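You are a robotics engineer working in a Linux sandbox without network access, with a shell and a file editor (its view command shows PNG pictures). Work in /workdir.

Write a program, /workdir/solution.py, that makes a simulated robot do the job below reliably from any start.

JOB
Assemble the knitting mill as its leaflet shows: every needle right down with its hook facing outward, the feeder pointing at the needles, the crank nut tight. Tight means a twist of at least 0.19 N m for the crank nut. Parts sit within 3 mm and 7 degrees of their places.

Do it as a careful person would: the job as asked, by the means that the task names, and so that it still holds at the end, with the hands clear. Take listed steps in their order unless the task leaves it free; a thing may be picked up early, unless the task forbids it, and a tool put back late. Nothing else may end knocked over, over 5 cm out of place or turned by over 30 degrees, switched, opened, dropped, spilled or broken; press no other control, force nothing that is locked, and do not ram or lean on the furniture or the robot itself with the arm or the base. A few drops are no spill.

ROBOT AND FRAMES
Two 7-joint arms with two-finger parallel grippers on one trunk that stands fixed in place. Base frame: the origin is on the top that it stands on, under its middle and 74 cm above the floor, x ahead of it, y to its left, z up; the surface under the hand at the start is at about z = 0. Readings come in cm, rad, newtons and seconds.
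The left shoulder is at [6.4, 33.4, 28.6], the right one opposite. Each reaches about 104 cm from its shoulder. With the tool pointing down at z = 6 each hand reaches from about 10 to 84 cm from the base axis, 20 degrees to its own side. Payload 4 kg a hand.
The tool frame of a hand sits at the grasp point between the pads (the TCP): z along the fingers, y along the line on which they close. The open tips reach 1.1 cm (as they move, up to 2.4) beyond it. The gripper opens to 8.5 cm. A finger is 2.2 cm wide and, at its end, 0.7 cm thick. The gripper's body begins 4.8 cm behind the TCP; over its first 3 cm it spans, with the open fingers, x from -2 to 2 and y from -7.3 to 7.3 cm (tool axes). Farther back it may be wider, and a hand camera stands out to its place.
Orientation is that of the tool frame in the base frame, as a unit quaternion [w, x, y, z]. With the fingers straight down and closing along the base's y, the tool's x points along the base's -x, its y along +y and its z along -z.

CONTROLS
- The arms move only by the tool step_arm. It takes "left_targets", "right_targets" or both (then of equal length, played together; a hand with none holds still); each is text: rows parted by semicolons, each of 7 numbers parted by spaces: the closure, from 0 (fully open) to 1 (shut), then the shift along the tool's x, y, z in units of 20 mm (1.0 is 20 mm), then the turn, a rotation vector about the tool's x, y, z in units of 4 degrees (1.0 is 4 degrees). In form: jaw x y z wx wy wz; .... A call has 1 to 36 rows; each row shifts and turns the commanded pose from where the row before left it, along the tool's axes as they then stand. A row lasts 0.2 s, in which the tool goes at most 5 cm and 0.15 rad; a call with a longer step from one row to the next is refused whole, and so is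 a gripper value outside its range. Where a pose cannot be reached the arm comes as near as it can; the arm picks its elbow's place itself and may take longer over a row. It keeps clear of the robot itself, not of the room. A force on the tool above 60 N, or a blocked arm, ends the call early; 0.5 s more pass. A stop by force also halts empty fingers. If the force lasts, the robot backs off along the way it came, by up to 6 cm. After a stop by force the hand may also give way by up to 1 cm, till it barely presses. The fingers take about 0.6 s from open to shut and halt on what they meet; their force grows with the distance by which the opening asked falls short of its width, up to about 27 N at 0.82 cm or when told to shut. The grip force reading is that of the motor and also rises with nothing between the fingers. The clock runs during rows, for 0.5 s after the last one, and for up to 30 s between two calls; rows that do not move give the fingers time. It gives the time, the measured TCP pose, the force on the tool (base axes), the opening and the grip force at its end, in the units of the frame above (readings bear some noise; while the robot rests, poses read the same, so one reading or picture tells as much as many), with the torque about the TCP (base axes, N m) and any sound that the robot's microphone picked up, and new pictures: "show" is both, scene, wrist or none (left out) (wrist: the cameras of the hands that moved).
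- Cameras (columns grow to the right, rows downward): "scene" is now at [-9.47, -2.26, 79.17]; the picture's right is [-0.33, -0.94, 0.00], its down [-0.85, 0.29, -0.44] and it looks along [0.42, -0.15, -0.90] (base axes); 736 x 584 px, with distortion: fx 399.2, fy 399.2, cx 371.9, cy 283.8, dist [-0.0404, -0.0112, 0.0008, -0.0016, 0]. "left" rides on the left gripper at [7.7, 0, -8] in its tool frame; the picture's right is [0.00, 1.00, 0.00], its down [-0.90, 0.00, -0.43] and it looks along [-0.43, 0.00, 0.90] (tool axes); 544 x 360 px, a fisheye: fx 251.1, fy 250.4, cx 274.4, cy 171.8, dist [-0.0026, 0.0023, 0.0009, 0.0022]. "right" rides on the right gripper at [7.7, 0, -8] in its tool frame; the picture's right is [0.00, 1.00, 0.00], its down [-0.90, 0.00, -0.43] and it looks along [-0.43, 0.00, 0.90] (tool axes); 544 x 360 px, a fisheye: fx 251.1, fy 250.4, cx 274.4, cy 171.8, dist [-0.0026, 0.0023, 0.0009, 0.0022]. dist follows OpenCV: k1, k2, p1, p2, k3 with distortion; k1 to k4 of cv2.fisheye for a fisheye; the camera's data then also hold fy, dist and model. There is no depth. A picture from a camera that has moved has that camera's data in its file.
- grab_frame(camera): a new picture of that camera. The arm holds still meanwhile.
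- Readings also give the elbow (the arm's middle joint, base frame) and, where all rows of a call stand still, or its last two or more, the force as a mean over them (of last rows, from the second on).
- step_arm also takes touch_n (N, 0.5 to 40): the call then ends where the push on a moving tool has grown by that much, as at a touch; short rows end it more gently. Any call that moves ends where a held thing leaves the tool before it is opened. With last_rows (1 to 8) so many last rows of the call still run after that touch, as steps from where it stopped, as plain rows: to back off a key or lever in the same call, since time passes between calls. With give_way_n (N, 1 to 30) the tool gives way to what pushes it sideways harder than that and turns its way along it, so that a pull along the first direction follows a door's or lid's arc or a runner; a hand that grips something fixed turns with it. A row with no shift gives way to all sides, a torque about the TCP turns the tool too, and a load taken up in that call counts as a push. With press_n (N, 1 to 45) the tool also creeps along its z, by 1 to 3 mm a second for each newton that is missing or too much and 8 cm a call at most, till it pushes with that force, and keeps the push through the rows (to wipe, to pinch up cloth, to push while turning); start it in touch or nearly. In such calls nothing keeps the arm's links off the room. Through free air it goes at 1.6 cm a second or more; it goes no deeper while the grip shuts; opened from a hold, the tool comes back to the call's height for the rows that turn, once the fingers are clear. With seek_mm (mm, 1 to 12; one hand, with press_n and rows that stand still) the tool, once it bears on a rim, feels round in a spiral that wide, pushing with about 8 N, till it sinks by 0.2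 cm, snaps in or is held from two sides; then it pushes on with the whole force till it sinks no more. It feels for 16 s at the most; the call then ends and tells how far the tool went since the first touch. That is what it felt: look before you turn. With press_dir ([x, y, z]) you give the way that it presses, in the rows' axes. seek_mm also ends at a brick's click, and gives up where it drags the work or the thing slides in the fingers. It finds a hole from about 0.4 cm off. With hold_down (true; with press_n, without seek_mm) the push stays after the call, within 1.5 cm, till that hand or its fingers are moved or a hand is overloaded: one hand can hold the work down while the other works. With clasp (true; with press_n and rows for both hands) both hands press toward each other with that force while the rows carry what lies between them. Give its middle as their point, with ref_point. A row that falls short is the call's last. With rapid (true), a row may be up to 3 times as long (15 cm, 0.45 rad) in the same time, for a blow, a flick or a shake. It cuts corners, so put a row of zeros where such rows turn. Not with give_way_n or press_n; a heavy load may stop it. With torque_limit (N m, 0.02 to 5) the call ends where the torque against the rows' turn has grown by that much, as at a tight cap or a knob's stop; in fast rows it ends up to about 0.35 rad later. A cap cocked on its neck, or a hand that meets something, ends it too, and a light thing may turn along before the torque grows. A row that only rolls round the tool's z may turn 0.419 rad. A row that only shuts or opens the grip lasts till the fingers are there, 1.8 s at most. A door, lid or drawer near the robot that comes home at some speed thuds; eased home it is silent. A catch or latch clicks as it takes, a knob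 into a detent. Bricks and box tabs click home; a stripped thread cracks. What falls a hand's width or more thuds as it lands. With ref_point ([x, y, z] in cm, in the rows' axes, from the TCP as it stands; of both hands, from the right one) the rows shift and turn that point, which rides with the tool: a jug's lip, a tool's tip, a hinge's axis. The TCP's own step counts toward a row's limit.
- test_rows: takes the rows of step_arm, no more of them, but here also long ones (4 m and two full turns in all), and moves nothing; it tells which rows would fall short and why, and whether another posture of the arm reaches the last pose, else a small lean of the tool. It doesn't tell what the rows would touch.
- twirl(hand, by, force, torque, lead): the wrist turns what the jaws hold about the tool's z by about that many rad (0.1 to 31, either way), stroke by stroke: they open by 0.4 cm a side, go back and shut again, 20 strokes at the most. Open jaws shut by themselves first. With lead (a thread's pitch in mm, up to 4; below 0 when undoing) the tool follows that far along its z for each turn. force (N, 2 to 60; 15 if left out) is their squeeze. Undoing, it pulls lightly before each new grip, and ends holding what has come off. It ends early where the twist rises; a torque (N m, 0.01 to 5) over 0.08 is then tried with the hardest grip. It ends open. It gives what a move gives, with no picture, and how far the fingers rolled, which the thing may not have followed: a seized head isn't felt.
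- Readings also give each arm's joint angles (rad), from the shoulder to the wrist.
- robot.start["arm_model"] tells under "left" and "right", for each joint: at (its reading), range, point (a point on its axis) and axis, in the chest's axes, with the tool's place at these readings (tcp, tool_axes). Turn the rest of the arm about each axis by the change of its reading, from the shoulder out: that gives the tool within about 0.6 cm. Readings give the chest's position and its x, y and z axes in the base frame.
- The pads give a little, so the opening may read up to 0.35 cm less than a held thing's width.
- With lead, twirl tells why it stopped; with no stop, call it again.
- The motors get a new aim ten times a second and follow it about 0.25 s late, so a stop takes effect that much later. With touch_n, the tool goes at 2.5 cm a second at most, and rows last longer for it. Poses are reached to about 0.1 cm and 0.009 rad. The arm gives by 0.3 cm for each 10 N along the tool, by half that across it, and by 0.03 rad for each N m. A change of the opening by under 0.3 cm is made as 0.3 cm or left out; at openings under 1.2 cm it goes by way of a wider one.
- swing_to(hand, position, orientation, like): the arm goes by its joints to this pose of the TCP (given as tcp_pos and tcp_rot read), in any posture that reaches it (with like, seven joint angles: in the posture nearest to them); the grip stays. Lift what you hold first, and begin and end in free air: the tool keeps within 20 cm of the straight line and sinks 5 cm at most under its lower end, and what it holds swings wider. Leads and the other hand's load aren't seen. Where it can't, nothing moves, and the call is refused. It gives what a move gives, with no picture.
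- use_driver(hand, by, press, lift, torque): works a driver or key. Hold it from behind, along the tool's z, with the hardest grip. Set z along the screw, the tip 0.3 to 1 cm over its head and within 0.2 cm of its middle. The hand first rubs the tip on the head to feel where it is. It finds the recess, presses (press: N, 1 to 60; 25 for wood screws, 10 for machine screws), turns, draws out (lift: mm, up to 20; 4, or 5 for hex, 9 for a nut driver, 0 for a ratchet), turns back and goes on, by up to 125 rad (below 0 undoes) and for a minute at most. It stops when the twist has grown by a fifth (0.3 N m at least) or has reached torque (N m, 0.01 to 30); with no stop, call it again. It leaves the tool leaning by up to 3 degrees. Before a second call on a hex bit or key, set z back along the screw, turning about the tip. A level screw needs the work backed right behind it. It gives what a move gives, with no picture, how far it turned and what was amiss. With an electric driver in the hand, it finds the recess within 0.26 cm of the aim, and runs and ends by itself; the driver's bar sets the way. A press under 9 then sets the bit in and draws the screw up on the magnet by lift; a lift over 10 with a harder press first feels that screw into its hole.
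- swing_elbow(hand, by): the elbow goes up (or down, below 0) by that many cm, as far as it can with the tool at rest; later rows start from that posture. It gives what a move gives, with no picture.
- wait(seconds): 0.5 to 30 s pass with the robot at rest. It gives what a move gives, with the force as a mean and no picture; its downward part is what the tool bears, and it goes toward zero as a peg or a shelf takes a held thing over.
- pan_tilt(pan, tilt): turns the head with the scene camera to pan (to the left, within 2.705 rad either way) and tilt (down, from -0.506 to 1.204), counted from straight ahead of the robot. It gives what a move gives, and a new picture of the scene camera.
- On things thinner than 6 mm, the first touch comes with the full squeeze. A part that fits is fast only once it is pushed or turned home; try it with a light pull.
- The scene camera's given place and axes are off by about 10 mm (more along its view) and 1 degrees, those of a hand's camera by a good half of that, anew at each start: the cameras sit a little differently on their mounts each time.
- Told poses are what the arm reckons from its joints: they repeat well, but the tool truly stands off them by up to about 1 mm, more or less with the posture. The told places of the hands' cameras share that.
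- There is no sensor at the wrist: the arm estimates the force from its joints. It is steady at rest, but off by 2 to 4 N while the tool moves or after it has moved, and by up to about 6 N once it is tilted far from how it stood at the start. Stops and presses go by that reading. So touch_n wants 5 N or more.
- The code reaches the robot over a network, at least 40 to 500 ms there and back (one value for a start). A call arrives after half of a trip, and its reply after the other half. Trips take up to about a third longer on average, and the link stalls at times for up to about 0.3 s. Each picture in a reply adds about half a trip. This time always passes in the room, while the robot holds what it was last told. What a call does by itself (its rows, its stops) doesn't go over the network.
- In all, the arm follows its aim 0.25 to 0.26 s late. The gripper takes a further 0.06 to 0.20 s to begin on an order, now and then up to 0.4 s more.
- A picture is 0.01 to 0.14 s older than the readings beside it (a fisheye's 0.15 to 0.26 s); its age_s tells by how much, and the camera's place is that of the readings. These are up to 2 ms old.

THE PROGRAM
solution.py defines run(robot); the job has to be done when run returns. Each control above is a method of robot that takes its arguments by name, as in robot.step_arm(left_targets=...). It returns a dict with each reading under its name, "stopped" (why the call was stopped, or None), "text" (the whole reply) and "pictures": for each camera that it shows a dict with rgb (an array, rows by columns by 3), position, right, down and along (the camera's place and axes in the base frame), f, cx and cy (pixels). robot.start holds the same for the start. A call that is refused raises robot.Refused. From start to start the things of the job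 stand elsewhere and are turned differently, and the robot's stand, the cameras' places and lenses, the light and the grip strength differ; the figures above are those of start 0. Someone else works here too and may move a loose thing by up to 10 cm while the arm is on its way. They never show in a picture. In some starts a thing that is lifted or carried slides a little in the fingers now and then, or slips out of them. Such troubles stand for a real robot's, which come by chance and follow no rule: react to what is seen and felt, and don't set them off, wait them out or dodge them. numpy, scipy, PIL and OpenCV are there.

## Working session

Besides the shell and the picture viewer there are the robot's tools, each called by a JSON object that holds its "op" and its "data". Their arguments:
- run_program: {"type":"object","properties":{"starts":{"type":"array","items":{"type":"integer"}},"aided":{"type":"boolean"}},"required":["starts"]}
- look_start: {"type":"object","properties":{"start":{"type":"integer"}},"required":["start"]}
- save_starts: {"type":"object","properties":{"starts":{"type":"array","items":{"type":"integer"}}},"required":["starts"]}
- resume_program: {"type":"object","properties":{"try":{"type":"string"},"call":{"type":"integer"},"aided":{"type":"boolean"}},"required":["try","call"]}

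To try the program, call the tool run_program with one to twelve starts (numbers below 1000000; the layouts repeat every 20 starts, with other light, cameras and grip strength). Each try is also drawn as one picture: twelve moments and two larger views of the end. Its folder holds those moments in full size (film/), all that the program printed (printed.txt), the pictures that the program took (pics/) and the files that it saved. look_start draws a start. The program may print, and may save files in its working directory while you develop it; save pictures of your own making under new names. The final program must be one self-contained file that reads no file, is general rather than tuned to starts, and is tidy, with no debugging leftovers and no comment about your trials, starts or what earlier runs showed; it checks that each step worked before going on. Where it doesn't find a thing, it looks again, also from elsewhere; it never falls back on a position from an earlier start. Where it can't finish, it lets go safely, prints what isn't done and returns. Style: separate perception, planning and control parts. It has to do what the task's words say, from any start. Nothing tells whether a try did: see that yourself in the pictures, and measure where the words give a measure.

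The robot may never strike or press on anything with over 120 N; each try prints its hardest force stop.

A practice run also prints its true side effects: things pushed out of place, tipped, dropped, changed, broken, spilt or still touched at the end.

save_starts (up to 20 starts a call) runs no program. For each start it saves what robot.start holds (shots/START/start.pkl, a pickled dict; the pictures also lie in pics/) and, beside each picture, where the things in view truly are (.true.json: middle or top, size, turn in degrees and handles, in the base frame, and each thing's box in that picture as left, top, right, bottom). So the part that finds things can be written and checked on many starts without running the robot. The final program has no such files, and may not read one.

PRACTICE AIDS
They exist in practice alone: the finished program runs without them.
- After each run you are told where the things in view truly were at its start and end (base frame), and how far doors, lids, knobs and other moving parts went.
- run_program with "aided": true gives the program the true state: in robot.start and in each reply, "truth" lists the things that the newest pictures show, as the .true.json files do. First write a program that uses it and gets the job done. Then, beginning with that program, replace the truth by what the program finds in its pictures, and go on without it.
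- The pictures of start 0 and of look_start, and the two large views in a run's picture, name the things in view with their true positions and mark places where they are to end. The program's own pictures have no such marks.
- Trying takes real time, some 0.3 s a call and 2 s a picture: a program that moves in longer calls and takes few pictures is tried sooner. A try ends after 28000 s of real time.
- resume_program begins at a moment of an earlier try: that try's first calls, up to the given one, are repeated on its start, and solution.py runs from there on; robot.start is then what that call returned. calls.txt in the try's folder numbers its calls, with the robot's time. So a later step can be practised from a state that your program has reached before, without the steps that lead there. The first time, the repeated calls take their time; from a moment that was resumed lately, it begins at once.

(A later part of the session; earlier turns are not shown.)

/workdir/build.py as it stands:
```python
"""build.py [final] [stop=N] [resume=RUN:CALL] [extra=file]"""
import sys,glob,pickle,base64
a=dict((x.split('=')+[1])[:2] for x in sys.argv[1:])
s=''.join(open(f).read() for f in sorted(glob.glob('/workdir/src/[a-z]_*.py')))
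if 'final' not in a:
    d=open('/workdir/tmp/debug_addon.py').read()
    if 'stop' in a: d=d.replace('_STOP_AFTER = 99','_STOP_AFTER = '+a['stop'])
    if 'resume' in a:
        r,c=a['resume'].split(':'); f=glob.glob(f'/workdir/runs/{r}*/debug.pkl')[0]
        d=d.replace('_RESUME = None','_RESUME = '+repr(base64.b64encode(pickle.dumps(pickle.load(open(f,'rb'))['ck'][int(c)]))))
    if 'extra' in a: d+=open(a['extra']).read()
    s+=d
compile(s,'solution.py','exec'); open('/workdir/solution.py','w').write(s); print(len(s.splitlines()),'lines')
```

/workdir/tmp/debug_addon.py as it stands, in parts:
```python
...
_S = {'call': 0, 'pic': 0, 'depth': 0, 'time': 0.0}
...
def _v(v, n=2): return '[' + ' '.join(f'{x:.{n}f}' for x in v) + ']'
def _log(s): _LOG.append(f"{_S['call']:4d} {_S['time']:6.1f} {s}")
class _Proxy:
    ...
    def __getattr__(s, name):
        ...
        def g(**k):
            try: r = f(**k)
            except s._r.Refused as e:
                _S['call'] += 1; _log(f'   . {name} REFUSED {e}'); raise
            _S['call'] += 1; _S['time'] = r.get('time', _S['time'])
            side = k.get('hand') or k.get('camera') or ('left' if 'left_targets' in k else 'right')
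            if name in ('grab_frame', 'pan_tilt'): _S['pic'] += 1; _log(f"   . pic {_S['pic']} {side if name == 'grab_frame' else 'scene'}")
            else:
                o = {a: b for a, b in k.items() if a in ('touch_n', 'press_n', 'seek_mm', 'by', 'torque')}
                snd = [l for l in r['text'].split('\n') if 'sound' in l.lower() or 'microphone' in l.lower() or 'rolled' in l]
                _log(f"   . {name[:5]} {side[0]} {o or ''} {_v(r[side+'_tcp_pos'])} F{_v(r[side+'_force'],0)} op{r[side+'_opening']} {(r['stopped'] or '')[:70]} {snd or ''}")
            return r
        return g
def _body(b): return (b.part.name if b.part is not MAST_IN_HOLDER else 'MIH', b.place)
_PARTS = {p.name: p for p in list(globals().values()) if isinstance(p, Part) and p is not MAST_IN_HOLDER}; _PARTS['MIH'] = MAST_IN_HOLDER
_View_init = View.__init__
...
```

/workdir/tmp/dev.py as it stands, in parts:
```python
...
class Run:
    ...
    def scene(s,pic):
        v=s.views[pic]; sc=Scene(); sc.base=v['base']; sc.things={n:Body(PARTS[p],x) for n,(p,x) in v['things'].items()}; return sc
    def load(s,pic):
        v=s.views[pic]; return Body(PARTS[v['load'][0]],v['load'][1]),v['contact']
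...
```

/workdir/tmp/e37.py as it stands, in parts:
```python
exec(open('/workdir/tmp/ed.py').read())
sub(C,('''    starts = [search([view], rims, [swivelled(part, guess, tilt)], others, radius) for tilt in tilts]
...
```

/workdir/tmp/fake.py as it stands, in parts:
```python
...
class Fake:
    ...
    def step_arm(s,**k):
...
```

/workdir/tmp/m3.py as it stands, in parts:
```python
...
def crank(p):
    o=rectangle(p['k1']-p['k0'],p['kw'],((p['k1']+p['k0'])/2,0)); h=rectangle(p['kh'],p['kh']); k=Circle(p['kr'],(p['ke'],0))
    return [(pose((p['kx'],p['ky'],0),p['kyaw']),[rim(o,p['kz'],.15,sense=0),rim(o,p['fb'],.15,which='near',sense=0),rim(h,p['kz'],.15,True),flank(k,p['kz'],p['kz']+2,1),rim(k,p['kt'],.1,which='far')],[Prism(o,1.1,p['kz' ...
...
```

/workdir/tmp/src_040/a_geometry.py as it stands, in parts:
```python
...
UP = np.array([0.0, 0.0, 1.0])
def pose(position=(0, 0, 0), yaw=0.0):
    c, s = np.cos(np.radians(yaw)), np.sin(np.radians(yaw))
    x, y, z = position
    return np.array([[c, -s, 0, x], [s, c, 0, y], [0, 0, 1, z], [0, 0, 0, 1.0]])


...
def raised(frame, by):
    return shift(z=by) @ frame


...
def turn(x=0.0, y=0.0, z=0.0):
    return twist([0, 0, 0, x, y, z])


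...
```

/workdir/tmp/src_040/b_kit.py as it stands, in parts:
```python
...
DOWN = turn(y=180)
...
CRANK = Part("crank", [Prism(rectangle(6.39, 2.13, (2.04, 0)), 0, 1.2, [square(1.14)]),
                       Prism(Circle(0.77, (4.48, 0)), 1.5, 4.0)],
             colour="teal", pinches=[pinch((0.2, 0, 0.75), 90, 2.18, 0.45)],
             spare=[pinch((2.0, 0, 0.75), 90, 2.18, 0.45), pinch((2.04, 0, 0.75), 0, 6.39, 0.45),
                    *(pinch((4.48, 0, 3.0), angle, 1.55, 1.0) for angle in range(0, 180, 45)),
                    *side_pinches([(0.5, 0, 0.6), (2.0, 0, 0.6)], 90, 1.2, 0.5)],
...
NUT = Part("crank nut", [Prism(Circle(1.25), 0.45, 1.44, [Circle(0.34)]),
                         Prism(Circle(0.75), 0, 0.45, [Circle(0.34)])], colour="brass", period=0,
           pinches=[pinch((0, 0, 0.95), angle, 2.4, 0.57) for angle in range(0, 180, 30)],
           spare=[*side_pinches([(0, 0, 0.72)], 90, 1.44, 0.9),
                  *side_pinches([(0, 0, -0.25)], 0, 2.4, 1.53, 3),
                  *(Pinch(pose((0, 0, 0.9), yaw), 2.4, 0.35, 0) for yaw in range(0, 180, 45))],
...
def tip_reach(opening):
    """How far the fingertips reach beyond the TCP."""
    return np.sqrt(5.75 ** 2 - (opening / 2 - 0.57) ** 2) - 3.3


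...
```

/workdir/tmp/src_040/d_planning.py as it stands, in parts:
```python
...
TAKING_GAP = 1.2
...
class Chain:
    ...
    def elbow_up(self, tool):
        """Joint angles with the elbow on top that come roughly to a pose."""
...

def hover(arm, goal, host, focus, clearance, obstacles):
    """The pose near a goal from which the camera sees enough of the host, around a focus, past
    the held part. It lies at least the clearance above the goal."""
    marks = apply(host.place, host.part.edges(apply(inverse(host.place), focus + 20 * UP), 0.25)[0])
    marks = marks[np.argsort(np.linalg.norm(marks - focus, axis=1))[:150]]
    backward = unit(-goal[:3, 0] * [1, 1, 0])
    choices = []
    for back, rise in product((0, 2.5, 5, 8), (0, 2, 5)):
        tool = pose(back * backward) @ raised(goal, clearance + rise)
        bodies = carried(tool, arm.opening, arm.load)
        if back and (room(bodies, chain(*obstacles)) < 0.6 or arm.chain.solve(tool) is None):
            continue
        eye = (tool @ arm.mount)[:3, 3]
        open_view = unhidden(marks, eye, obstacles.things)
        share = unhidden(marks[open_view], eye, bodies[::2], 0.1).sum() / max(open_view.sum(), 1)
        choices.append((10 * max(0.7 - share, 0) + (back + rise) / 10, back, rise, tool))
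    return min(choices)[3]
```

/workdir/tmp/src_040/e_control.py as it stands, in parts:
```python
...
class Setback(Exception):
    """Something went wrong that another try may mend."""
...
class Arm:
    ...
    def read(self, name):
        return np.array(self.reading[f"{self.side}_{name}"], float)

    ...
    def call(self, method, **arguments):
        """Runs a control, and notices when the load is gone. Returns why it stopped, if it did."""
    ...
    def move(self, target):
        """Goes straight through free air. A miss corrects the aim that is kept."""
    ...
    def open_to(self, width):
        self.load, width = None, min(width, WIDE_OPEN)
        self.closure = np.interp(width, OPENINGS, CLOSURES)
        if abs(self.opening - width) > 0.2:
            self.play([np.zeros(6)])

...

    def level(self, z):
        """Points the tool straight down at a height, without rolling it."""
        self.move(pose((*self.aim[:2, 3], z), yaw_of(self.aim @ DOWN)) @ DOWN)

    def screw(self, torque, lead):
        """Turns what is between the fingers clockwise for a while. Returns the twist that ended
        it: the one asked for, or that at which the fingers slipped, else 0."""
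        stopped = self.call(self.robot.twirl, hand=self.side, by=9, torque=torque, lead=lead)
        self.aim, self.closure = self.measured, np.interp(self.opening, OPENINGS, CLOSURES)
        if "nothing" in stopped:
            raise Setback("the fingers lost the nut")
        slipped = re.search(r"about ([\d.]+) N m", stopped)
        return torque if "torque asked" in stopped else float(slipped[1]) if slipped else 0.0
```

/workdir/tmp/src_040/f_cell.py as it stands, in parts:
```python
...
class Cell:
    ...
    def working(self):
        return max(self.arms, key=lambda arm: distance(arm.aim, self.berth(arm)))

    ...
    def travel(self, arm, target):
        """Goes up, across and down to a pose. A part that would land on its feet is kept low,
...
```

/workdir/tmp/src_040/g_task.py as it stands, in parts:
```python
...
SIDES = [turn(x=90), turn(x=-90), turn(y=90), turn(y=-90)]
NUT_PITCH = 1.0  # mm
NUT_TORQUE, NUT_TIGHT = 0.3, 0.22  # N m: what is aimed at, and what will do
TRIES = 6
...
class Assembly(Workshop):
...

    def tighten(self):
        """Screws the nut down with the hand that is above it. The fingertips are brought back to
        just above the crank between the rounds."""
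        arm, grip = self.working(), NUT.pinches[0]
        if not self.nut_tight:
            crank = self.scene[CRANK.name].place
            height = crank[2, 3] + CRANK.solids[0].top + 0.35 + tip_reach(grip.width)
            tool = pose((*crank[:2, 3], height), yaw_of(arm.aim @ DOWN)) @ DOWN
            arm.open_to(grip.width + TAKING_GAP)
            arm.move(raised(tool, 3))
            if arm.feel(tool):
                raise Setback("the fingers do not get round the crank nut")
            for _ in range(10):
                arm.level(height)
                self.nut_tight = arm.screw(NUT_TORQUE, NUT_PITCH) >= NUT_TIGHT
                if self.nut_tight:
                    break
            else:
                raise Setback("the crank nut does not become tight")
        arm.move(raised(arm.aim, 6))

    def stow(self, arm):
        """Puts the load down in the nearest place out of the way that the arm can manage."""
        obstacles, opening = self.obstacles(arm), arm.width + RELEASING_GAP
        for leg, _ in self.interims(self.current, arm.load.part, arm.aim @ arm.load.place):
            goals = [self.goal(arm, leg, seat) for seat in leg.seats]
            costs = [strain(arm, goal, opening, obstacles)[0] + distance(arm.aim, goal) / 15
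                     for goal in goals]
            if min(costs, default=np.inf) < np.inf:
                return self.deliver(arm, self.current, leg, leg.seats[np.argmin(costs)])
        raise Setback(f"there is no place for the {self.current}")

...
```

```bash
cd /workdir && for r in 041_start194 041_start199 041_start196 040_start193; do grep twirl runs/$r/log.txt | cut -c1-170; echo; done; ls runs/041_start207 runs/041_start207/film
```

```text
 105  263.0    . twirl r {'by': 9, 'torque': 0.3} [31.87 -14.18 8.92] F[2 -1 -1] op3.76  ['fingers rolled: 9.006']
 107  299.2    . twirl r {'by': 9, 'torque': 0.3} [31.91 -14.19 9.02] F[0 -1 -0] op3.76  ['fingers rolled: 9.006']
 109  344.7    . twirl r {'by': 9, 'torque': 0.3} [31.91 -14.19 8.90] F[-1 -1 -1] op3.76  ['fingers rolled: 9.006']
 111  390.3    . twirl r {'by': 9, 'torque': 0.3} [31.98 -14.23 9.03] F[2 -2 0] op3.8  ['fingers rolled: 9.006']
 113  461.8    . twirl r {'by': 9, 'torque': 0.3} [31.94 -14.20 9.12] F[-1 1 -1] op3.76 the twist at the wrist rose to the torque asked for ['fingers rolled: 5.637']

 111  280.9    . twirl r {'by': 9, 'torque': 0.3} [32.00 -14.30 8.92] F[0 -0 -0] op3.75  ['fingers rolled: 9.006']
 113  317.8    . twirl r {'by': 9, 'torque': 0.3} [32.00 -14.29 9.07] F[2 0 -1] op3.75  ['fingers rolled: 9.006']
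 115  362.9    . twirl r {'by': 9, 'torque': 0.3} [32.03 -14.31 9.04] F[1 -0 -1] op3.75  ['fingers rolled: 9.006']
 117  408.6    . twirl r {'by': 9, 'torque': 0.3} [31.95 -14.33 9.12] F[-0 -0 -1] op3.81  ['fingers rolled: 9.006']
 119  469.8    . twirl r {'by': 9, 'torque': 0.3} [31.92 -14.40 9.22] F[-0 0 1] op3.81  ['fingers rolled: 9.006']
 121  496.6    . twirl r {'by': 9, 'torque': 0.3} [31.95 -14.30 9.15] F[0 0 -2] op3.75 the twist at the wrist rose to the torque asked for ['fingers rolled: 1.763']

 106  273.2    . twirl r {'by': 9, 'torque': 0.3} [31.94 -19.18 9.02] F[-1 1 -0] op3.76  ['fingers rolled: 9.006']
 108  309.9    . twirl r {'by': 9, 'torque': 0.3} [31.95 -19.21 8.87] F[-1 1 -1] op3.76  ['fingers rolled: 9.006']
 110  355.8    . twirl r {'by': 9, 'torque': 0.3} [31.97 -19.23 8.97] F[-0 0 -2] op3.76  ['fingers rolled: 9.006']
 112  401.7    . twirl r {'by': 9, 'torque': 0.3} [31.99 -19.23 8.84] F[-2 1 -1] op3.76  ['fingers rolled: 9.006']
 114  428.3    . twirl r {'by': 9, 'torque': 0.3} [31.92 -19.20 9.18] F[-0 1 0] op3.72 the twist at the wrist rose to the torque asked for ['fingers rolled: 1.71']

 107  271.3    . twirl r {'by': 9, 'torque': 0.3} [26.94 -9.20 9.02] F[1 1 -0] op3.75  ['fingers rolled: 9.006']
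 109  317.4    . twirl r {'by': 9, 'torque': 0.3} [26.96 -9.23 8.91] F[1 -1 1] op3.75  ['fingers rolled: 9.006']
 111  364.0    . twirl r {'by': 9, 'torque': 0.3} [26.95 -9.24 8.99] F[1 1 0] op3.75  ['fingers rolled: 9.006']
 113  400.8    . twirl r {'by': 9, 'torque': 0.3} [26.94 -9.22 8.95] F[1 -1 -1] op3.75  ['fingers rolled: 9.006']
 115  447.5    . twirl r {'by': 9, 'torque': 0.3} [26.88 -9.21 9.10] F[1 -0 1] op3.75 the twist at the wrist rose to the torque asked for ['fingers rolled: 3.787']

runs/041_start207:
calls.txt
debug.pkl
film
film.png
log.txt
pics
printed.txt
solution.py

runs/041_start207/film:
00_0s.png
01_27s.png
02_91s.png
03_116s.png
04_150s.png
05_194s.png
06_325s.png
07_547s.png
08_742s.png
09_920s.png
10_1194s.png
11_1433s.png
```

```bash
cd /workdir && grep CHECKPOINT runs/041_start207/log.txt | head -8 && python - <<'E'
s=open('tmp/debug_addon.py').read()
s=s.replace("""{(r['stopped'] or '')[:70]} {snd or ''}")
""","""{(r['stopped'] or '')[:70]} {snd or ''}")
                if name == 'twirl' or _S.get('joints'): _log(f"     joints {_v(r[side+'_joint angles'])} elbow {_v(r[side+'_elbow'],0)} rot {_v(r[side+'_tcp_rot'],3)} tq {_v(r[side+'_ft_torque'])}")
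                if name == 'twirl' and _S.get('joints'): _log('     ' + r['text'].replace('\\n', ' | '))
""")
open('tmp/debug_addon.py','w').write(s)
open('tmp/x_joints.py','w').write("\n_S['joints'] = True\n")
E
python - <<'E'
import pickle
d=pickle.load(open('/workdir/runs/041_start207/debug.pkl','rb'))
print(sorted(d['ck'])[:10])
E
```

```text
  23   59.1 == CHECKPOINT step 0 cam ring
  44  121.2 == CHECKPOINT step 1 needle cylinder
  66  164.8 == CHECKPOINT step 2 crank
  86  207.9 == CHECKPOINT step 3 crank nut
 117  479.1 == CHECKPOINT recover
 126  635.2 == CHECKPOINT step 4 needle
 141  660.1 == CHECKPOINT step 5 needle
 156  685.8 == CHECKPOINT step 6 needle
[23, 44, 66, 86, 117, 126, 141, 156, 171, 199]
```

```bash
cd /workdir && python - <<'E'
from PIL import Image
a=[Image.open(f'runs/041_start207/film/{n}').convert('RGB') for n in ('06_325s.png','07_547s.png')]
print(a[0].size)
w,h=a[0].size
im=Image.new('RGB',(2*w,h))
for i,x in enumerate(a): im.paste(x,(i*w,0))
im.thumbnail((1300,700)); im.save('tmp/v055.png')
E
```

```text
(640, 400)
```

View /workdir/tmp/v055.png

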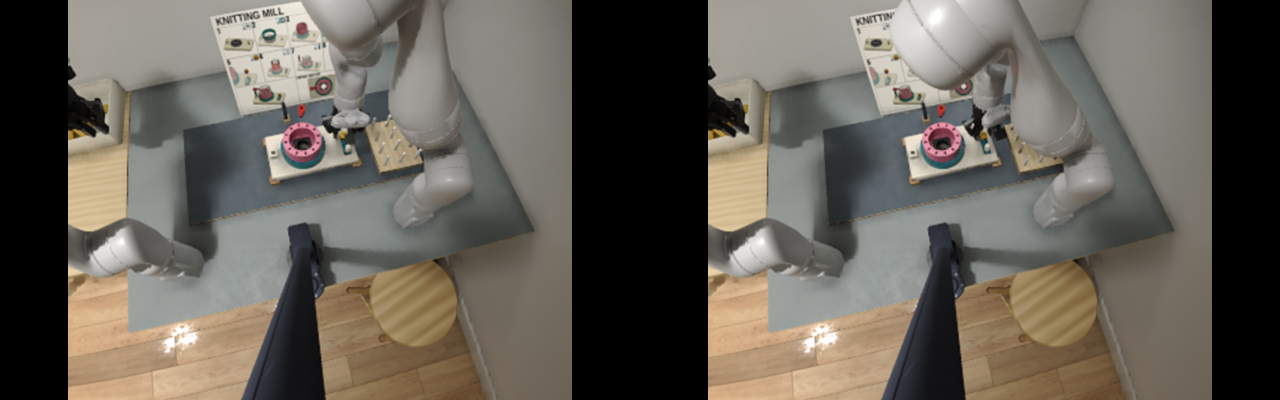

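```bash
cd /workdir && python build.py stop=4 resume=041_start207:86 extra=tmp/x_joints.py
```

```text
2279 lines
```

{"op": "resume_program", "data": {"try": "041_start207", "call": 86}}

```text
start 207: the program ran to its end; ended at 619 s after 37 calls; force stops 0; side effects: none; picture: runs/042_start207/film.png
truly, at the start (base frame, cm): cam ring middle [46.4, 23.0, 2.4], turned 74.0 degrees; needle cylinder middle [24.0, 23.7, 3.9], turned 77.0 degrees; mill needle middle [21.5, -29.9, 5.0], turned -90.0 degrees; mill needle middle [21.5, -34.9, 5.0], turned -90.0 degrees; mill needle middle [21.5, -39.9, 5.0], turned -90.0 degrees; mill needle middle [26.0, -29.9, 5.0], turned -90.0 degrees; mill needle middle [26.0, -34.9, 5.0], turned -90.0 degrees; mill needle middle [26.0, -39.9, 5.0], turned -90.0 degrees; mill needle middle [30.5, -29.9, 5.0], turned -90.0 degrees; mill needle middle [30.5, -34.9, 5.0], turned -90.0 degrees; mill needle middle [30.5, -39.9, 5.0], turned -90.0 degrees; mill needle middle [35.0, -29.9, 5.0], turned -90.0 degrees; mill needle middle [35.0, -34.9, 5.0], turned -90.0 degrees; mill needle middle [35.0, -39.9, 5.0], turned -90.0 degrees; feeder mast middle [46.0, -3.4, 6.0], turned -90.0 degrees; yarn feeder middle [48.2, -9.0, 1.7], turned 161.0 degrees
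truly, at the end (base frame, cm): cam ring middle [32.0, -6.5, 5.6], turned 18.0 degrees; needle cylinder middle [32.0, -6.5, 7.7], turned 0.0 degrees; mill needle middle [21.5, -29.9, 5.0], turned -90.0 degrees; mill needle middle [21.5, -34.9, 5.0], turned -90.0 degrees; mill needle middle [21.5, -39.9, 5.0], turned -90.0 degrees; mill needle middle [26.0, -29.9, 5.0], turned -90.0 degrees; mill needle middle [26.0, -34.9, 5.0], turned -90.0 degrees; mill needle middle [26.0, -39.9, 5.0], turned -90.0 degrees; mill needle middle [30.5, -29.9, 5.0], turned -90.0 degrees; mill needle middle [30.5, -34.9, 5.0], turned -90.0 degrees; mill needle middle [30.5, -39.9, 5.0], turned -90.0 degrees; mill needle middle [35.0, -29.9, 5.0], turned -90.0 degrees; mill needle middle [35.0, -34.9, 5.0], turned -90.0 degrees; mill needle middle [35.0, -39.9, 5.0], turned -90.0 degrees; feeder mast middle [46.0, -3.4, 6.0], turned -90.0 degrees; yarn feeder middle [48.2, -9.0, 1.7], turned 161.0 degrees
 123  618.5 END wall 756s cpu 2s fitted 4 setbacks 0
```

```bash
cd /workdir && grep -A2 " twirl " runs/042_start207/log.txt | grep -v "^--" | grep -E "twirl|joints \[" | cut -c1-190; grep -A2 " twirl " runs/042_start207/log.txt | grep "time:" | tail -1 | cut -c1-1500
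```

```text
 110  291.0    . twirl r {'by': 9, 'torque': 0.3} [31.99 -19.22 9.04] F[-0 -1 1] op3.76  ['fingers rolled: 9.006']
 110  291.0      joints [0.81 0.38 0.42 2.31 -0.33 0.51 -0.72] elbow [17 -22 68] rot [-0.002 0.955 -0.297 -0.003] tq [0.03 0.13 -0.01]
 112  327.6    . twirl r {'by': 9, 'torque': 0.3} [32.01 -19.22 9.03] F[-1 -0 1] op3.76  ['fingers rolled: 9.006']
 112  327.6      joints [1.29 0.56 1.11 2.32 -0.79 0.71 -2.92] elbow [13 -11 64] rot [0.001 0.088 0.996 -0.005] tq [-0.07 -0.09 -0.08]
 114  373.6    . twirl r {'by': 9, 'torque': 0.3} [31.97 -19.22 8.91] F[0 -1 1] op3.76  ['fingers rolled: 9.006']
 114  373.6      joints [1.26 0.53 1.05 2.33 -0.77 0.67 -2.54] elbow [13 -12 65] rot [0.004 -0.118 0.993 -0.004] tq [0.16 0.03 -0.06]
 116  419.2    . twirl r {'by': 9, 'torque': 0.3} [31.97 -19.24 8.96] F[-1 -0 2] op3.8  ['fingers rolled: 9.006']
 116  419.2      joints [1.12 0.46 0.84 2.33 -0.64 0.59 -2.26] elbow [15 -16 66] rot [0.002 -0.324 0.946 0.003] tq [0.05 -0.13 -0.08]
 118  486.0    . twirl r {'by': 9, 'torque': 0.3} [31.96 -19.27 9.26] F[1 -1 1] op3.76  ['fingers rolled: 7.313']
 118  486.0      joints [1.41 1.26 1.87 2.32 -1.13 1.58 -3.06] elbow [14 6 41] rot [-0.003 0.426 0.905 -0.005] tq [0.08 0.13 -0.09]
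 120  548.5    . twirl r {'by': 9, 'torque': 0.3} [31.88 -19.16 9.12] F[0 -2 0] op3.76  ['fingers rolled: 6.021']
 120  548.5      joints [1.04 0.41 0.71 2.33 -0.52 0.55 -0.84] elbow [15 -18 67] rot [-0.002 0.897 -0.443 0.004] tq [0.23 0.01 -0.02]
 122  617.0    . twirl r {'by': 9, 'torque': 0.3} [31.94 -19.25 9.18] F[0 0 2] op3.76 the twist at the wrist rose to the torque asked for ['fingers rolled: 5.899']
 122  617.0      joints [0.44 0.36 -0.04 2.30 0.02 0.48 0.55] elbow [20 -27 68] rot [-0.003 0.866 0.500 0.001] tq [-0.07 -0.02 0.01]
 122  617.0      time: 617.0 | left_tcp_pos: [38.03, 42.6, 25.25] | left_tcp_rot: [-0.002, 1.0, 0.001, 0.001] | left_force: [1.8, -1.5, -0.1] | left_mean force: [1.79, -1.55, -0.09] | left_ft_torque: [0.24, 0.21, 0.02] | left_opening: 2.64 | left_gripper_force: 0.0 | left_joint angles: [-0.222, 0.124, 0.08, 1.913, -0.007, 1.103, 0.302] | left_elbow: [11.01, 34.73, 70.3] | right_tcp_pos: [31.94, -19.25, 9.18] | right_tcp_rot: [-0.003, 0.866, 0.5, 0.001] | right_force: [0.0, 0.1, 1.9] | right_mean force: [-0.02, 0.06, 1.89] | right_ft_torque: [-0.07, -0.02, 0.01] | right_opening: 3.76 | right_gripper_force: 0.0 | right_joint angles: [0.443, 0.36, -0.044, 2.3, 0.021, 0.48, 0.546] | right_elbow: [19.59, -27.22, 68.01] | chest position: [-0.01, -0.0, 28.58] | chest axes: [[1.0, 0.0, 0.0], [0.0, 1.0, 0.0], [0.0, 0.0, 1.0]] | head pan, tilt: [-0.23, 1.201] | fingers rolled: 5.899 | strokes: 8 | stopped: the twist at the wrist rose to the torque asked for
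```

```bash
cd /workdir && for r in runs/04[01]*; do echo -n "$r "; grep -E "fit p[0-9]+ crank nut" $r/log.txt | tail -1 | grep -o "([^)]*)" | tr '\n' ' '; grep -E "track p[0-9]+ crank " $r/log.txt | tail -1 | grep -o "([^)]*)" | tr '\n' ' '; grep -o "rolled: [0-9.]*" $r/log.txt | awk '{s+=$2} END {print s}'; done
cat > solution.py <<'E'
import numpy as np
def run(robot):
    log=open('log.txt','w')
    def go(rows,**k):
        r=robot.step_arm(right_targets='; '.join(' '.join(str(x) for x in row) for row in rows),**k); return r
    def show(tag,r):
        print(tag,f"{r['time']:.1f}",r['right_tcp_pos'],'tq',r['right_ft_torque'],'F',r['right_force'],'op',r['right_opening'],r['right_gripper_force'],'J',np.round(r['right_joint angles'],2).tolist(),r['stopped'],file=log,flush=True)
    z=[0]*6
    op=0.56
    r=go([[op,*z]]); show('start',r)
    print(r['text'],file=log)
    r=go([[op,0,0,0,0,0,-5.5]]*9+[[op,*z]]); show('back',r)
    for stroke in range(9):
        r=go([[1,*z]]); r=go([[1,*z]]*3); show('shut',r)
        n=0
        for k in range(8):
            r=go([[1,0,0,0,0,0,2]]*2+[[1,*z]]*2); n+=1; show(f' s{stroke} k{k}',r)
            if abs(r['right_ft_torque'][2])>0.42: break
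        r=go([[op,*z]]); r=go([[op,*z]]*2); show('open',r)
        r=go([[op,0,0,0,0,0,-4]]*n+[[op,*z]]); show('back',r)
        if n<2: break
E
```

```text
runs/040_start185 (32.03 5.87 6.82 y-28.0 t0.4) (32.00 5.79 5.14 y-178.0 t0.0) 37.682
runs/040_start193 (26.98 -9.27 6.85 y-1.3 t0.8) (27.00 -9.18 5.14 y178.7 t0.0) 39.811
runs/040_start203 (32.02 -9.30 6.85 y-1.8 t0.4) (32.02 -9.21 5.14 y178.2 t0.0) 37.752
runs/041_start194 (31.87 -14.14 6.81 y31.2 t0.4) (31.91 -14.12 5.15 y-178.8 t0.0) 41.661
runs/041_start196 (31.93 -19.14 6.78 y31.1 t0.2) (31.93 -19.14 5.14 y-178.9 t0.0) 37.734
runs/041_start197 (32.00 -9.31 6.79 y28.7 t0.4) (32.00 -9.27 5.14 y178.7 t0.0) 37.839
runs/041_start198 (26.95 -9.24 6.86 y-0.3 t0.9) (26.93 -9.15 5.15 y179.7 t0.0) 37.839
runs/041_start199 (31.92 -14.23 6.81 y31.5 t0.4) (31.88 -14.25 5.14 y-178.5 t0.0) 46.793
runs/041_start202 (32.12 -9.23 6.81 y31.1 t0.7) (32.12 -9.29 5.14 y-178.9 t0.0) 37.752
runs/041_start207 (31.86 -19.15 6.87 y31.8 t0.5) (31.91 -19.20 5.15 y-178.2 t0.0) 56.671
```

{"op": "resume_program", "data": {"try": "042_start207", "call": 117}}

```text
start 207: the program ran to its end; ended at 615 s after 119 calls; force stops 0; side effects: none; picture: runs/043_start207/film.png
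truly, at the start (base frame, cm): cam ring middle [46.4, 23.0, 2.4], turned 74.0 degrees; needle cylinder middle [24.0, 23.7, 3.9], turned 77.0 degrees; mill needle middle [21.5, -29.9, 5.0], turned -90.0 degrees; mill needle middle [21.5, -34.9, 5.0], turned -90.0 degrees; mill needle middle [21.5, -39.9, 5.0], turned -90.0 degrees; mill needle middle [26.0, -29.9, 5.0], turned -90.0 degrees; mill needle middle [26.0, -34.9, 5.0], turned -90.0 degrees; mill needle middle [26.0, -39.9, 5.0], turned -90.0 degrees; mill needle middle [30.5, -29.9, 5.0], turned -90.0 degrees; mill needle middle [30.5, -34.9, 5.0], turned -90.0 degrees; mill needle middle [30.5, -39.9, 5.0], turned -90.0 degrees; mill needle middle [35.0, -29.9, 5.0], turned -90.0 degrees; mill needle middle [35.0, -34.9, 5.0], turned -90.0 degrees; mill needle middle [35.0, -39.9, 5.0], turned -90.0 degrees; feeder mast middle [46.0, -3.4, 6.0], turned -90.0 degrees; yarn feeder middle [48.2, -9.0, 1.7], turned 161.0 degrees
truly, at the end (base frame, cm): cam ring middle [32.0, -6.5, 5.6], turned 18.0 degrees; needle cylinder middle [32.0, -6.5, 7.7], turned 0.0 degrees; mill needle middle [21.5, -29.9, 5.0], turned -90.0 degrees; mill needle middle [21.5, -34.9, 5.0], turned -90.0 degrees; mill needle middle [21.5, -39.9, 5.0], turned -90.0 degrees; mill needle middle [26.0, -29.9, 5.0], turned -90.0 degrees; mill needle middle [26.0, -34.9, 5.0], turned -90.0 degrees; mill needle middle [26.0, -39.9, 5.0], turned -90.0 degrees; mill needle middle [30.5, -29.9, 5.0], turned -90.0 degrees; mill needle middle [30.5, -34.9, 5.0], turned -90.0 degrees; mill needle middle [30.5, -39.9, 5.0], turned -90.0 degrees; mill needle middle [35.0, -29.9, 5.0], turned -90.0 degrees; mill needle middle [35.0, -34.9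, 5.0], turned -90.0 degrees; mill needle middle [35.0, -39.9, 5.0], turned -90.0 degrees; feeder mast middle [46.0, -3.4, 6.0], turned -90.0 degrees; yarn feeder middle [48.2, -9.0, 1.7], turned 161.0 degrees
```

```bash
cd /workdir; python build.py final; python - <<'E'
import re
for l in open('/workdir/runs/043_start207/log.txt'):
    m=re.match(r"\s*(\S+(?: k\d)?) ([\d.]+) (\[.*?\]) tq (\[.*?\]) F (\[.*?\]) op (\S+) (\S+) J (\[.*?\]) (.*)",l)
    if not m:
        if 'allow' in l: print(l.strip()[:200])
        continue
    tag=m[1]; tq=eval(m[4]); J=eval(m[8])
    if tag.startswith('s') and ' k' in tag: print(f"{tq[2]:.2f}",end=' ')
    elif tag=='shut': print(f"\nshut op{m[6]} g{m[7]} J1 {J[0]} J7 {J[6]} tq {tq[2]:.2f} |",end=' ')
    elif tag=='open': print(f"| open {tq[2]:.2f} J1 {J[0]} J7 {J[6]} {m[3]}",end=' ')
E
```

```text
2140 lines
right joints allow a turn about the tool's z of: [1.396, -6.283]

shut op2.44 g24.7 J1 -0.31 J7 -0.49 tq -0.10 | -0.10 0.00 0.06 0.02 0.04 0.23 0.27 -0.10 | open -0.06 J1 0.08 J7 -2.16 [31.97, -19.27, 9.12] 
shut op2.48 g25.1 J1 -0.32 J7 -0.5 tq 0.07 | -0.06 0.18 0.08 -0.24 0.20 -0.02 0.18 0.01 | open -0.04 J1 0.05 J7 -2.2 [31.94, -19.21, 9.12] 
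shut op2.48 g24.6 J1 -0.32 J7 -0.53 tq 0.01 | 0.12 0.09 0.12 0.10 0.19 -0.15 0.16 -0.02 | open -0.09 J1 0.04 J7 -2.21 [31.97, -19.28, 9.11] 
shut op2.48 g25.3 J1 -0.34 J7 -0.56 tq -0.03 | -0.03 0.27 0.03 0.11 0.18 -0.02 0.17 -0.01 | open -0.01 J1 0.02 J7 -2.24 [32.0, -19.3, 9.09] 
shut op2.48 g24.5 J1 -0.35 J7 -0.57 tq -0.10 | 0.08 0.10 0.19 0.01 0.06 0.05 0.08 0.00 | open 0.08 J1 -0.02 J7 -2.28 [31.98, -19.27, 9.14] 
shut op2.48 g24.5 J1 -0.36 J7 -0.59 tq -0.04 | -0.03 0.21 0.00 0.03 0.03 -0.04 0.09 0.02 | open -0.10 J1 -0.03 J7 -2.3 [31.94, -19.21, 9.12] 
shut op2.48 g25.1 J1 -0.39 J7 -0.67 tq -0.02 | -0.03 0.12 -0.03 0.10 0.09 0.06 -0.01 0.12 | open 0.01 J1 -0.13 J7 -2.42 [31.97, -19.27, 9.14] 
shut op2.48 g24.6 J1 -0.41 J7 -0.79 tq 0.06 | -0.17 0.09 -0.03 -0.01 -0.09 0.19 0.07 0.12 | open -0.01 J1 -0.28 J7 -2.66 [31.94, -19.23, 9.12] 
shut op2.48 g24.9 J1 -0.4 J7 -0.86 tq -0.16 | -0.02 0.21 0.00 -0.01 -0.17 -0.07 0.12 0.13 | open 0.04 J1 -0.35 J7 -2.8 [31.95, -19.22, 9.14] 
```

```bash
cd /workdir && grep -h " twirl " runs/*/log.txt | grep -o "op[0-9.]* .*" | sed -E 's/^op[0-9.]+ //; s/\[.fingers.*//' | sort | uniq -c; grep -l "about [0-9.]* N m" runs/*/*.txt | head; grep -h -o ".\{120\}about [0-9.]* N m.\{0,120\}" runs/*/*.txt | head -5; for r in runs/0[12]*; do [ -f $r/log.txt ] && grep -q "torque asked" $r/log.txt && { echo -n "${r#runs/}:"; grep -o "rolled: [0-9.]*" $r/log.txt | awk '{s+=$2} END {printf "%.1f  ", s}'; }; done
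```

```text
    148  
      1 it turns too hard, or the strokes slip, at about 0.25 N m 
      1 it turns too hard, or the strokes slip, at about 0.27 N m 
      1 it turns too hard, or the strokes slip, at about 0.28 N m 
      3 the grip shut on nothing 
      2 the jaws are shut, and hold nothing 
     35 the twist at the wrist rose to the torque asked for 
runs/019_start143/log.txt
runs/022_start169/log.txt
.0    . twirl r {'by': 9, 'torque': 0.3} [31.95 -9.21 9.23] F[0 -0 1] op3.79 it turns too hard, or the strokes slip, at about 0.25 N m ['fingers rolled: 2.915']
    . twirl r {'by': 9, 'torque': 0.3} [32.01 -24.16 9.12] F[-0 0 -1] op3.72 it turns too hard, or the strokes slip, at about 0.28 N m ['fingers rolled: 1.571']
    . twirl r {'by': 9, 'torque': 0.3} [31.97 -24.23 9.51] F[-1 -1 0] op3.79 it turns too hard, or the strokes slip, at about 0.27 N m ['fingers rolled: 7.697']
012_start2:38.9  018_start135:43.7  019_start140:37.8  019_start143:78.2  019_start145:37.8  019_start152:56.1  021_start123:37.8  021_start141:37.9  021_start145:37.9  022_start160:80.6  022_start161:42.7  022_start164:37.7  022_start166:37.7  022_start168:37.7  022_start169:85.5  022_start171:37.8  024_start168:37.7  025_start168:37.6  028_start182:37.3  028_start184:37.8  028_start190:37.8  
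```

```bash
cd /workdir && cat tmp/ed.py && cat > tmp/e38.py <<'E'
exec(open('/workdir/tmp/ed.py').read())
import re
def edit(path, old, new):
    s=open(path).read(); assert s.count(old)==1,(path,old[:50],s.count(old)); open(path,'w').write(s.replace(old,new))
g='/workdir/src/g_task.py'; e='/workdir/src/e_control.py'; d='/workdir/src/d_planning.py'
s=open(g).read()
a=s.index('    def tighten(self):'); b=s.index('    def stow(self, arm):')
s=s[:a]+'''    def tighten(self):
        """Screws the nut down with the hand that is above it. Every stroke begins from the same
        pose, so that the elbow stays up and the fingertips stay just above the crank."""
        arm, grip = self.working(), NUT.pinches[0]
        if not self.nut_tight:
            height = CRANK.solids[0].top + 0.35 + tip_reach(grip.width)
            tool = wound_back(arm, self.scene[CRANK.name].place[:3, 3] + height * UP, NUT_STROKE)
            arm.open_to(grip.width + TAKING_GAP)
            self.travel(arm, tool)
            for _ in range(40):
                self.nut_tight = arm.screw(NUT_STROKE, NUT_TORQUE, NUT_PITCH) >= NUT_TIGHT
                if self.nut_tight:
                    break
                arm.move(tool)
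            else:
                raise Setback("the crank nut does not become tight")
        arm.move(raised(arm.aim, 6))

'''+s[b:]
s=s.replace("NUT_PITCH = 1.0  # mm\n","NUT_STROKE = 155\nNUT_PITCH = 1.0  # mm\n")
open(g,'w').write(s)
s=open(e).read()
a=s.index('    def level(self, z):'); b=s.index('        self.aim, self.closure = self.measured, np.interp')
s=s[:a]+'''    def screw(self, angle, torque, lead):
        """Turns what is between the fingers clockwise. Returns the twist that ended the stroke:
        the one asked for, or that at which the fingers slipped, else 0."""
        stopped = self.call(self.robot.twirl, hand=self.side, by=float(np.radians(angle)),
                            torque=torque, lead=lead)
'''+s[b:]
open(e,'w').write(s)
edit(d,'''def hover(arm, goal''','''def wound_back(arm, point, stroke):
    """The pose, pointing down at a point, from which a clockwise stroke takes the wrist through
    the middle of its range."""
    middle = min((pose(point, yaw) @ DOWN for yaw in range(0, 360, 15)),
                 key=lambda tool: abs(arm.chain.elbow_up(tool)[6]))
    return middle @ turn(z=-stroke / 2)


def hover(arm, goal''')
E
python tmp/e38.py && awk 'length>100{print FILENAME": "FNR}' src/*.py; grep -n "level(" src/*.py; python build.py stop=4 resume=041_start207:86
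```

```text
def sub(p,*pairs):
    s=open(p).read()
    for a,b in pairs:
        assert a in s,(p,a); s=s.replace(a,b)
    open(p,'w').write(s)
def between(p,a,b,new):
    s=open(p).read(); i=s.index(a); j=s.index(b,i) if b else len(s); open(p,'w').write(s[:i]+new+s[j:])
A,B,C,D,E,F,G=[__import__('glob').glob('/workdir/src/%s_*.py'%k)[0] for k in 'abcdefg']
2280 lines
```

{"op": "resume_program", "data": {"try": "041_start207", "call": 86}}

```text
start 207: the program ran to its end; ended at 558 s after 60 calls; force stops 0; side effects: none; picture: runs/044_start207/film.png
truly, at the start (base frame, cm): cam ring middle [46.4, 23.0, 2.4], turned 74.0 degrees; needle cylinder middle [24.0, 23.7, 3.9], turned 77.0 degrees; mill needle middle [21.5, -29.9, 5.0], turned -90.0 degrees; mill needle middle [21.5, -34.9, 5.0], turned -90.0 degrees; mill needle middle [21.5, -39.9, 5.0], turned -90.0 degrees; mill needle middle [26.0, -29.9, 5.0], turned -90.0 degrees; mill needle middle [26.0, -34.9, 5.0], turned -90.0 degrees; mill needle middle [26.0, -39.9, 5.0], turned -90.0 degrees; mill needle middle [30.5, -29.9, 5.0], turned -90.0 degrees; mill needle middle [30.5, -34.9, 5.0], turned -90.0 degrees; mill needle middle [30.5, -39.9, 5.0], turned -90.0 degrees; mill needle middle [35.0, -29.9, 5.0], turned -90.0 degrees; mill needle middle [35.0, -34.9, 5.0], turned -90.0 degrees; mill needle middle [35.0, -39.9, 5.0], turned -90.0 degrees; feeder mast middle [46.0, -3.4, 6.0], turned -90.0 degrees; yarn feeder middle [48.2, -9.0, 1.7], turned 161.0 degrees
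truly, at the end (base frame, cm): cam ring middle [32.0, -6.5, 5.6], turned 18.0 degrees; needle cylinder middle [32.0, -6.5, 7.7], turned 0.0 degrees; mill needle middle [21.5, -29.9, 5.0], turned -90.0 degrees; mill needle middle [21.5, -34.9, 5.0], turned -90.0 degrees; mill needle middle [21.5, -39.9, 5.0], turned -90.0 degrees; mill needle middle [26.0, -29.9, 5.0], turned -90.0 degrees; mill needle middle [26.0, -34.9, 5.0], turned -90.0 degrees; mill needle middle [26.0, -39.9, 5.0], turned -90.0 degrees; mill needle middle [30.5, -29.9, 5.0], turned -90.0 degrees; mill needle middle [30.5, -34.9, 5.0], turned -90.0 degrees; mill needle middle [30.5, -39.9, 5.0], turned -90.0 degrees; mill needle middle [35.0, -29.9, 5.0], turned -90.0 degrees; mill needle middle [35.0, -34.9, 5.0], turned -90.0 degrees; mill needle middle [35.0, -39.9, 5.0], turned -90.0 degrees; feeder mast middle [46.0, -3.4, 6.0], turned -90.0 degrees; yarn feeder middle [48.2, -9.0, 1.7], turned 161.0 degrees
 146  558.4 END wall 626s cpu 3s fitted 4 setbacks 0
```

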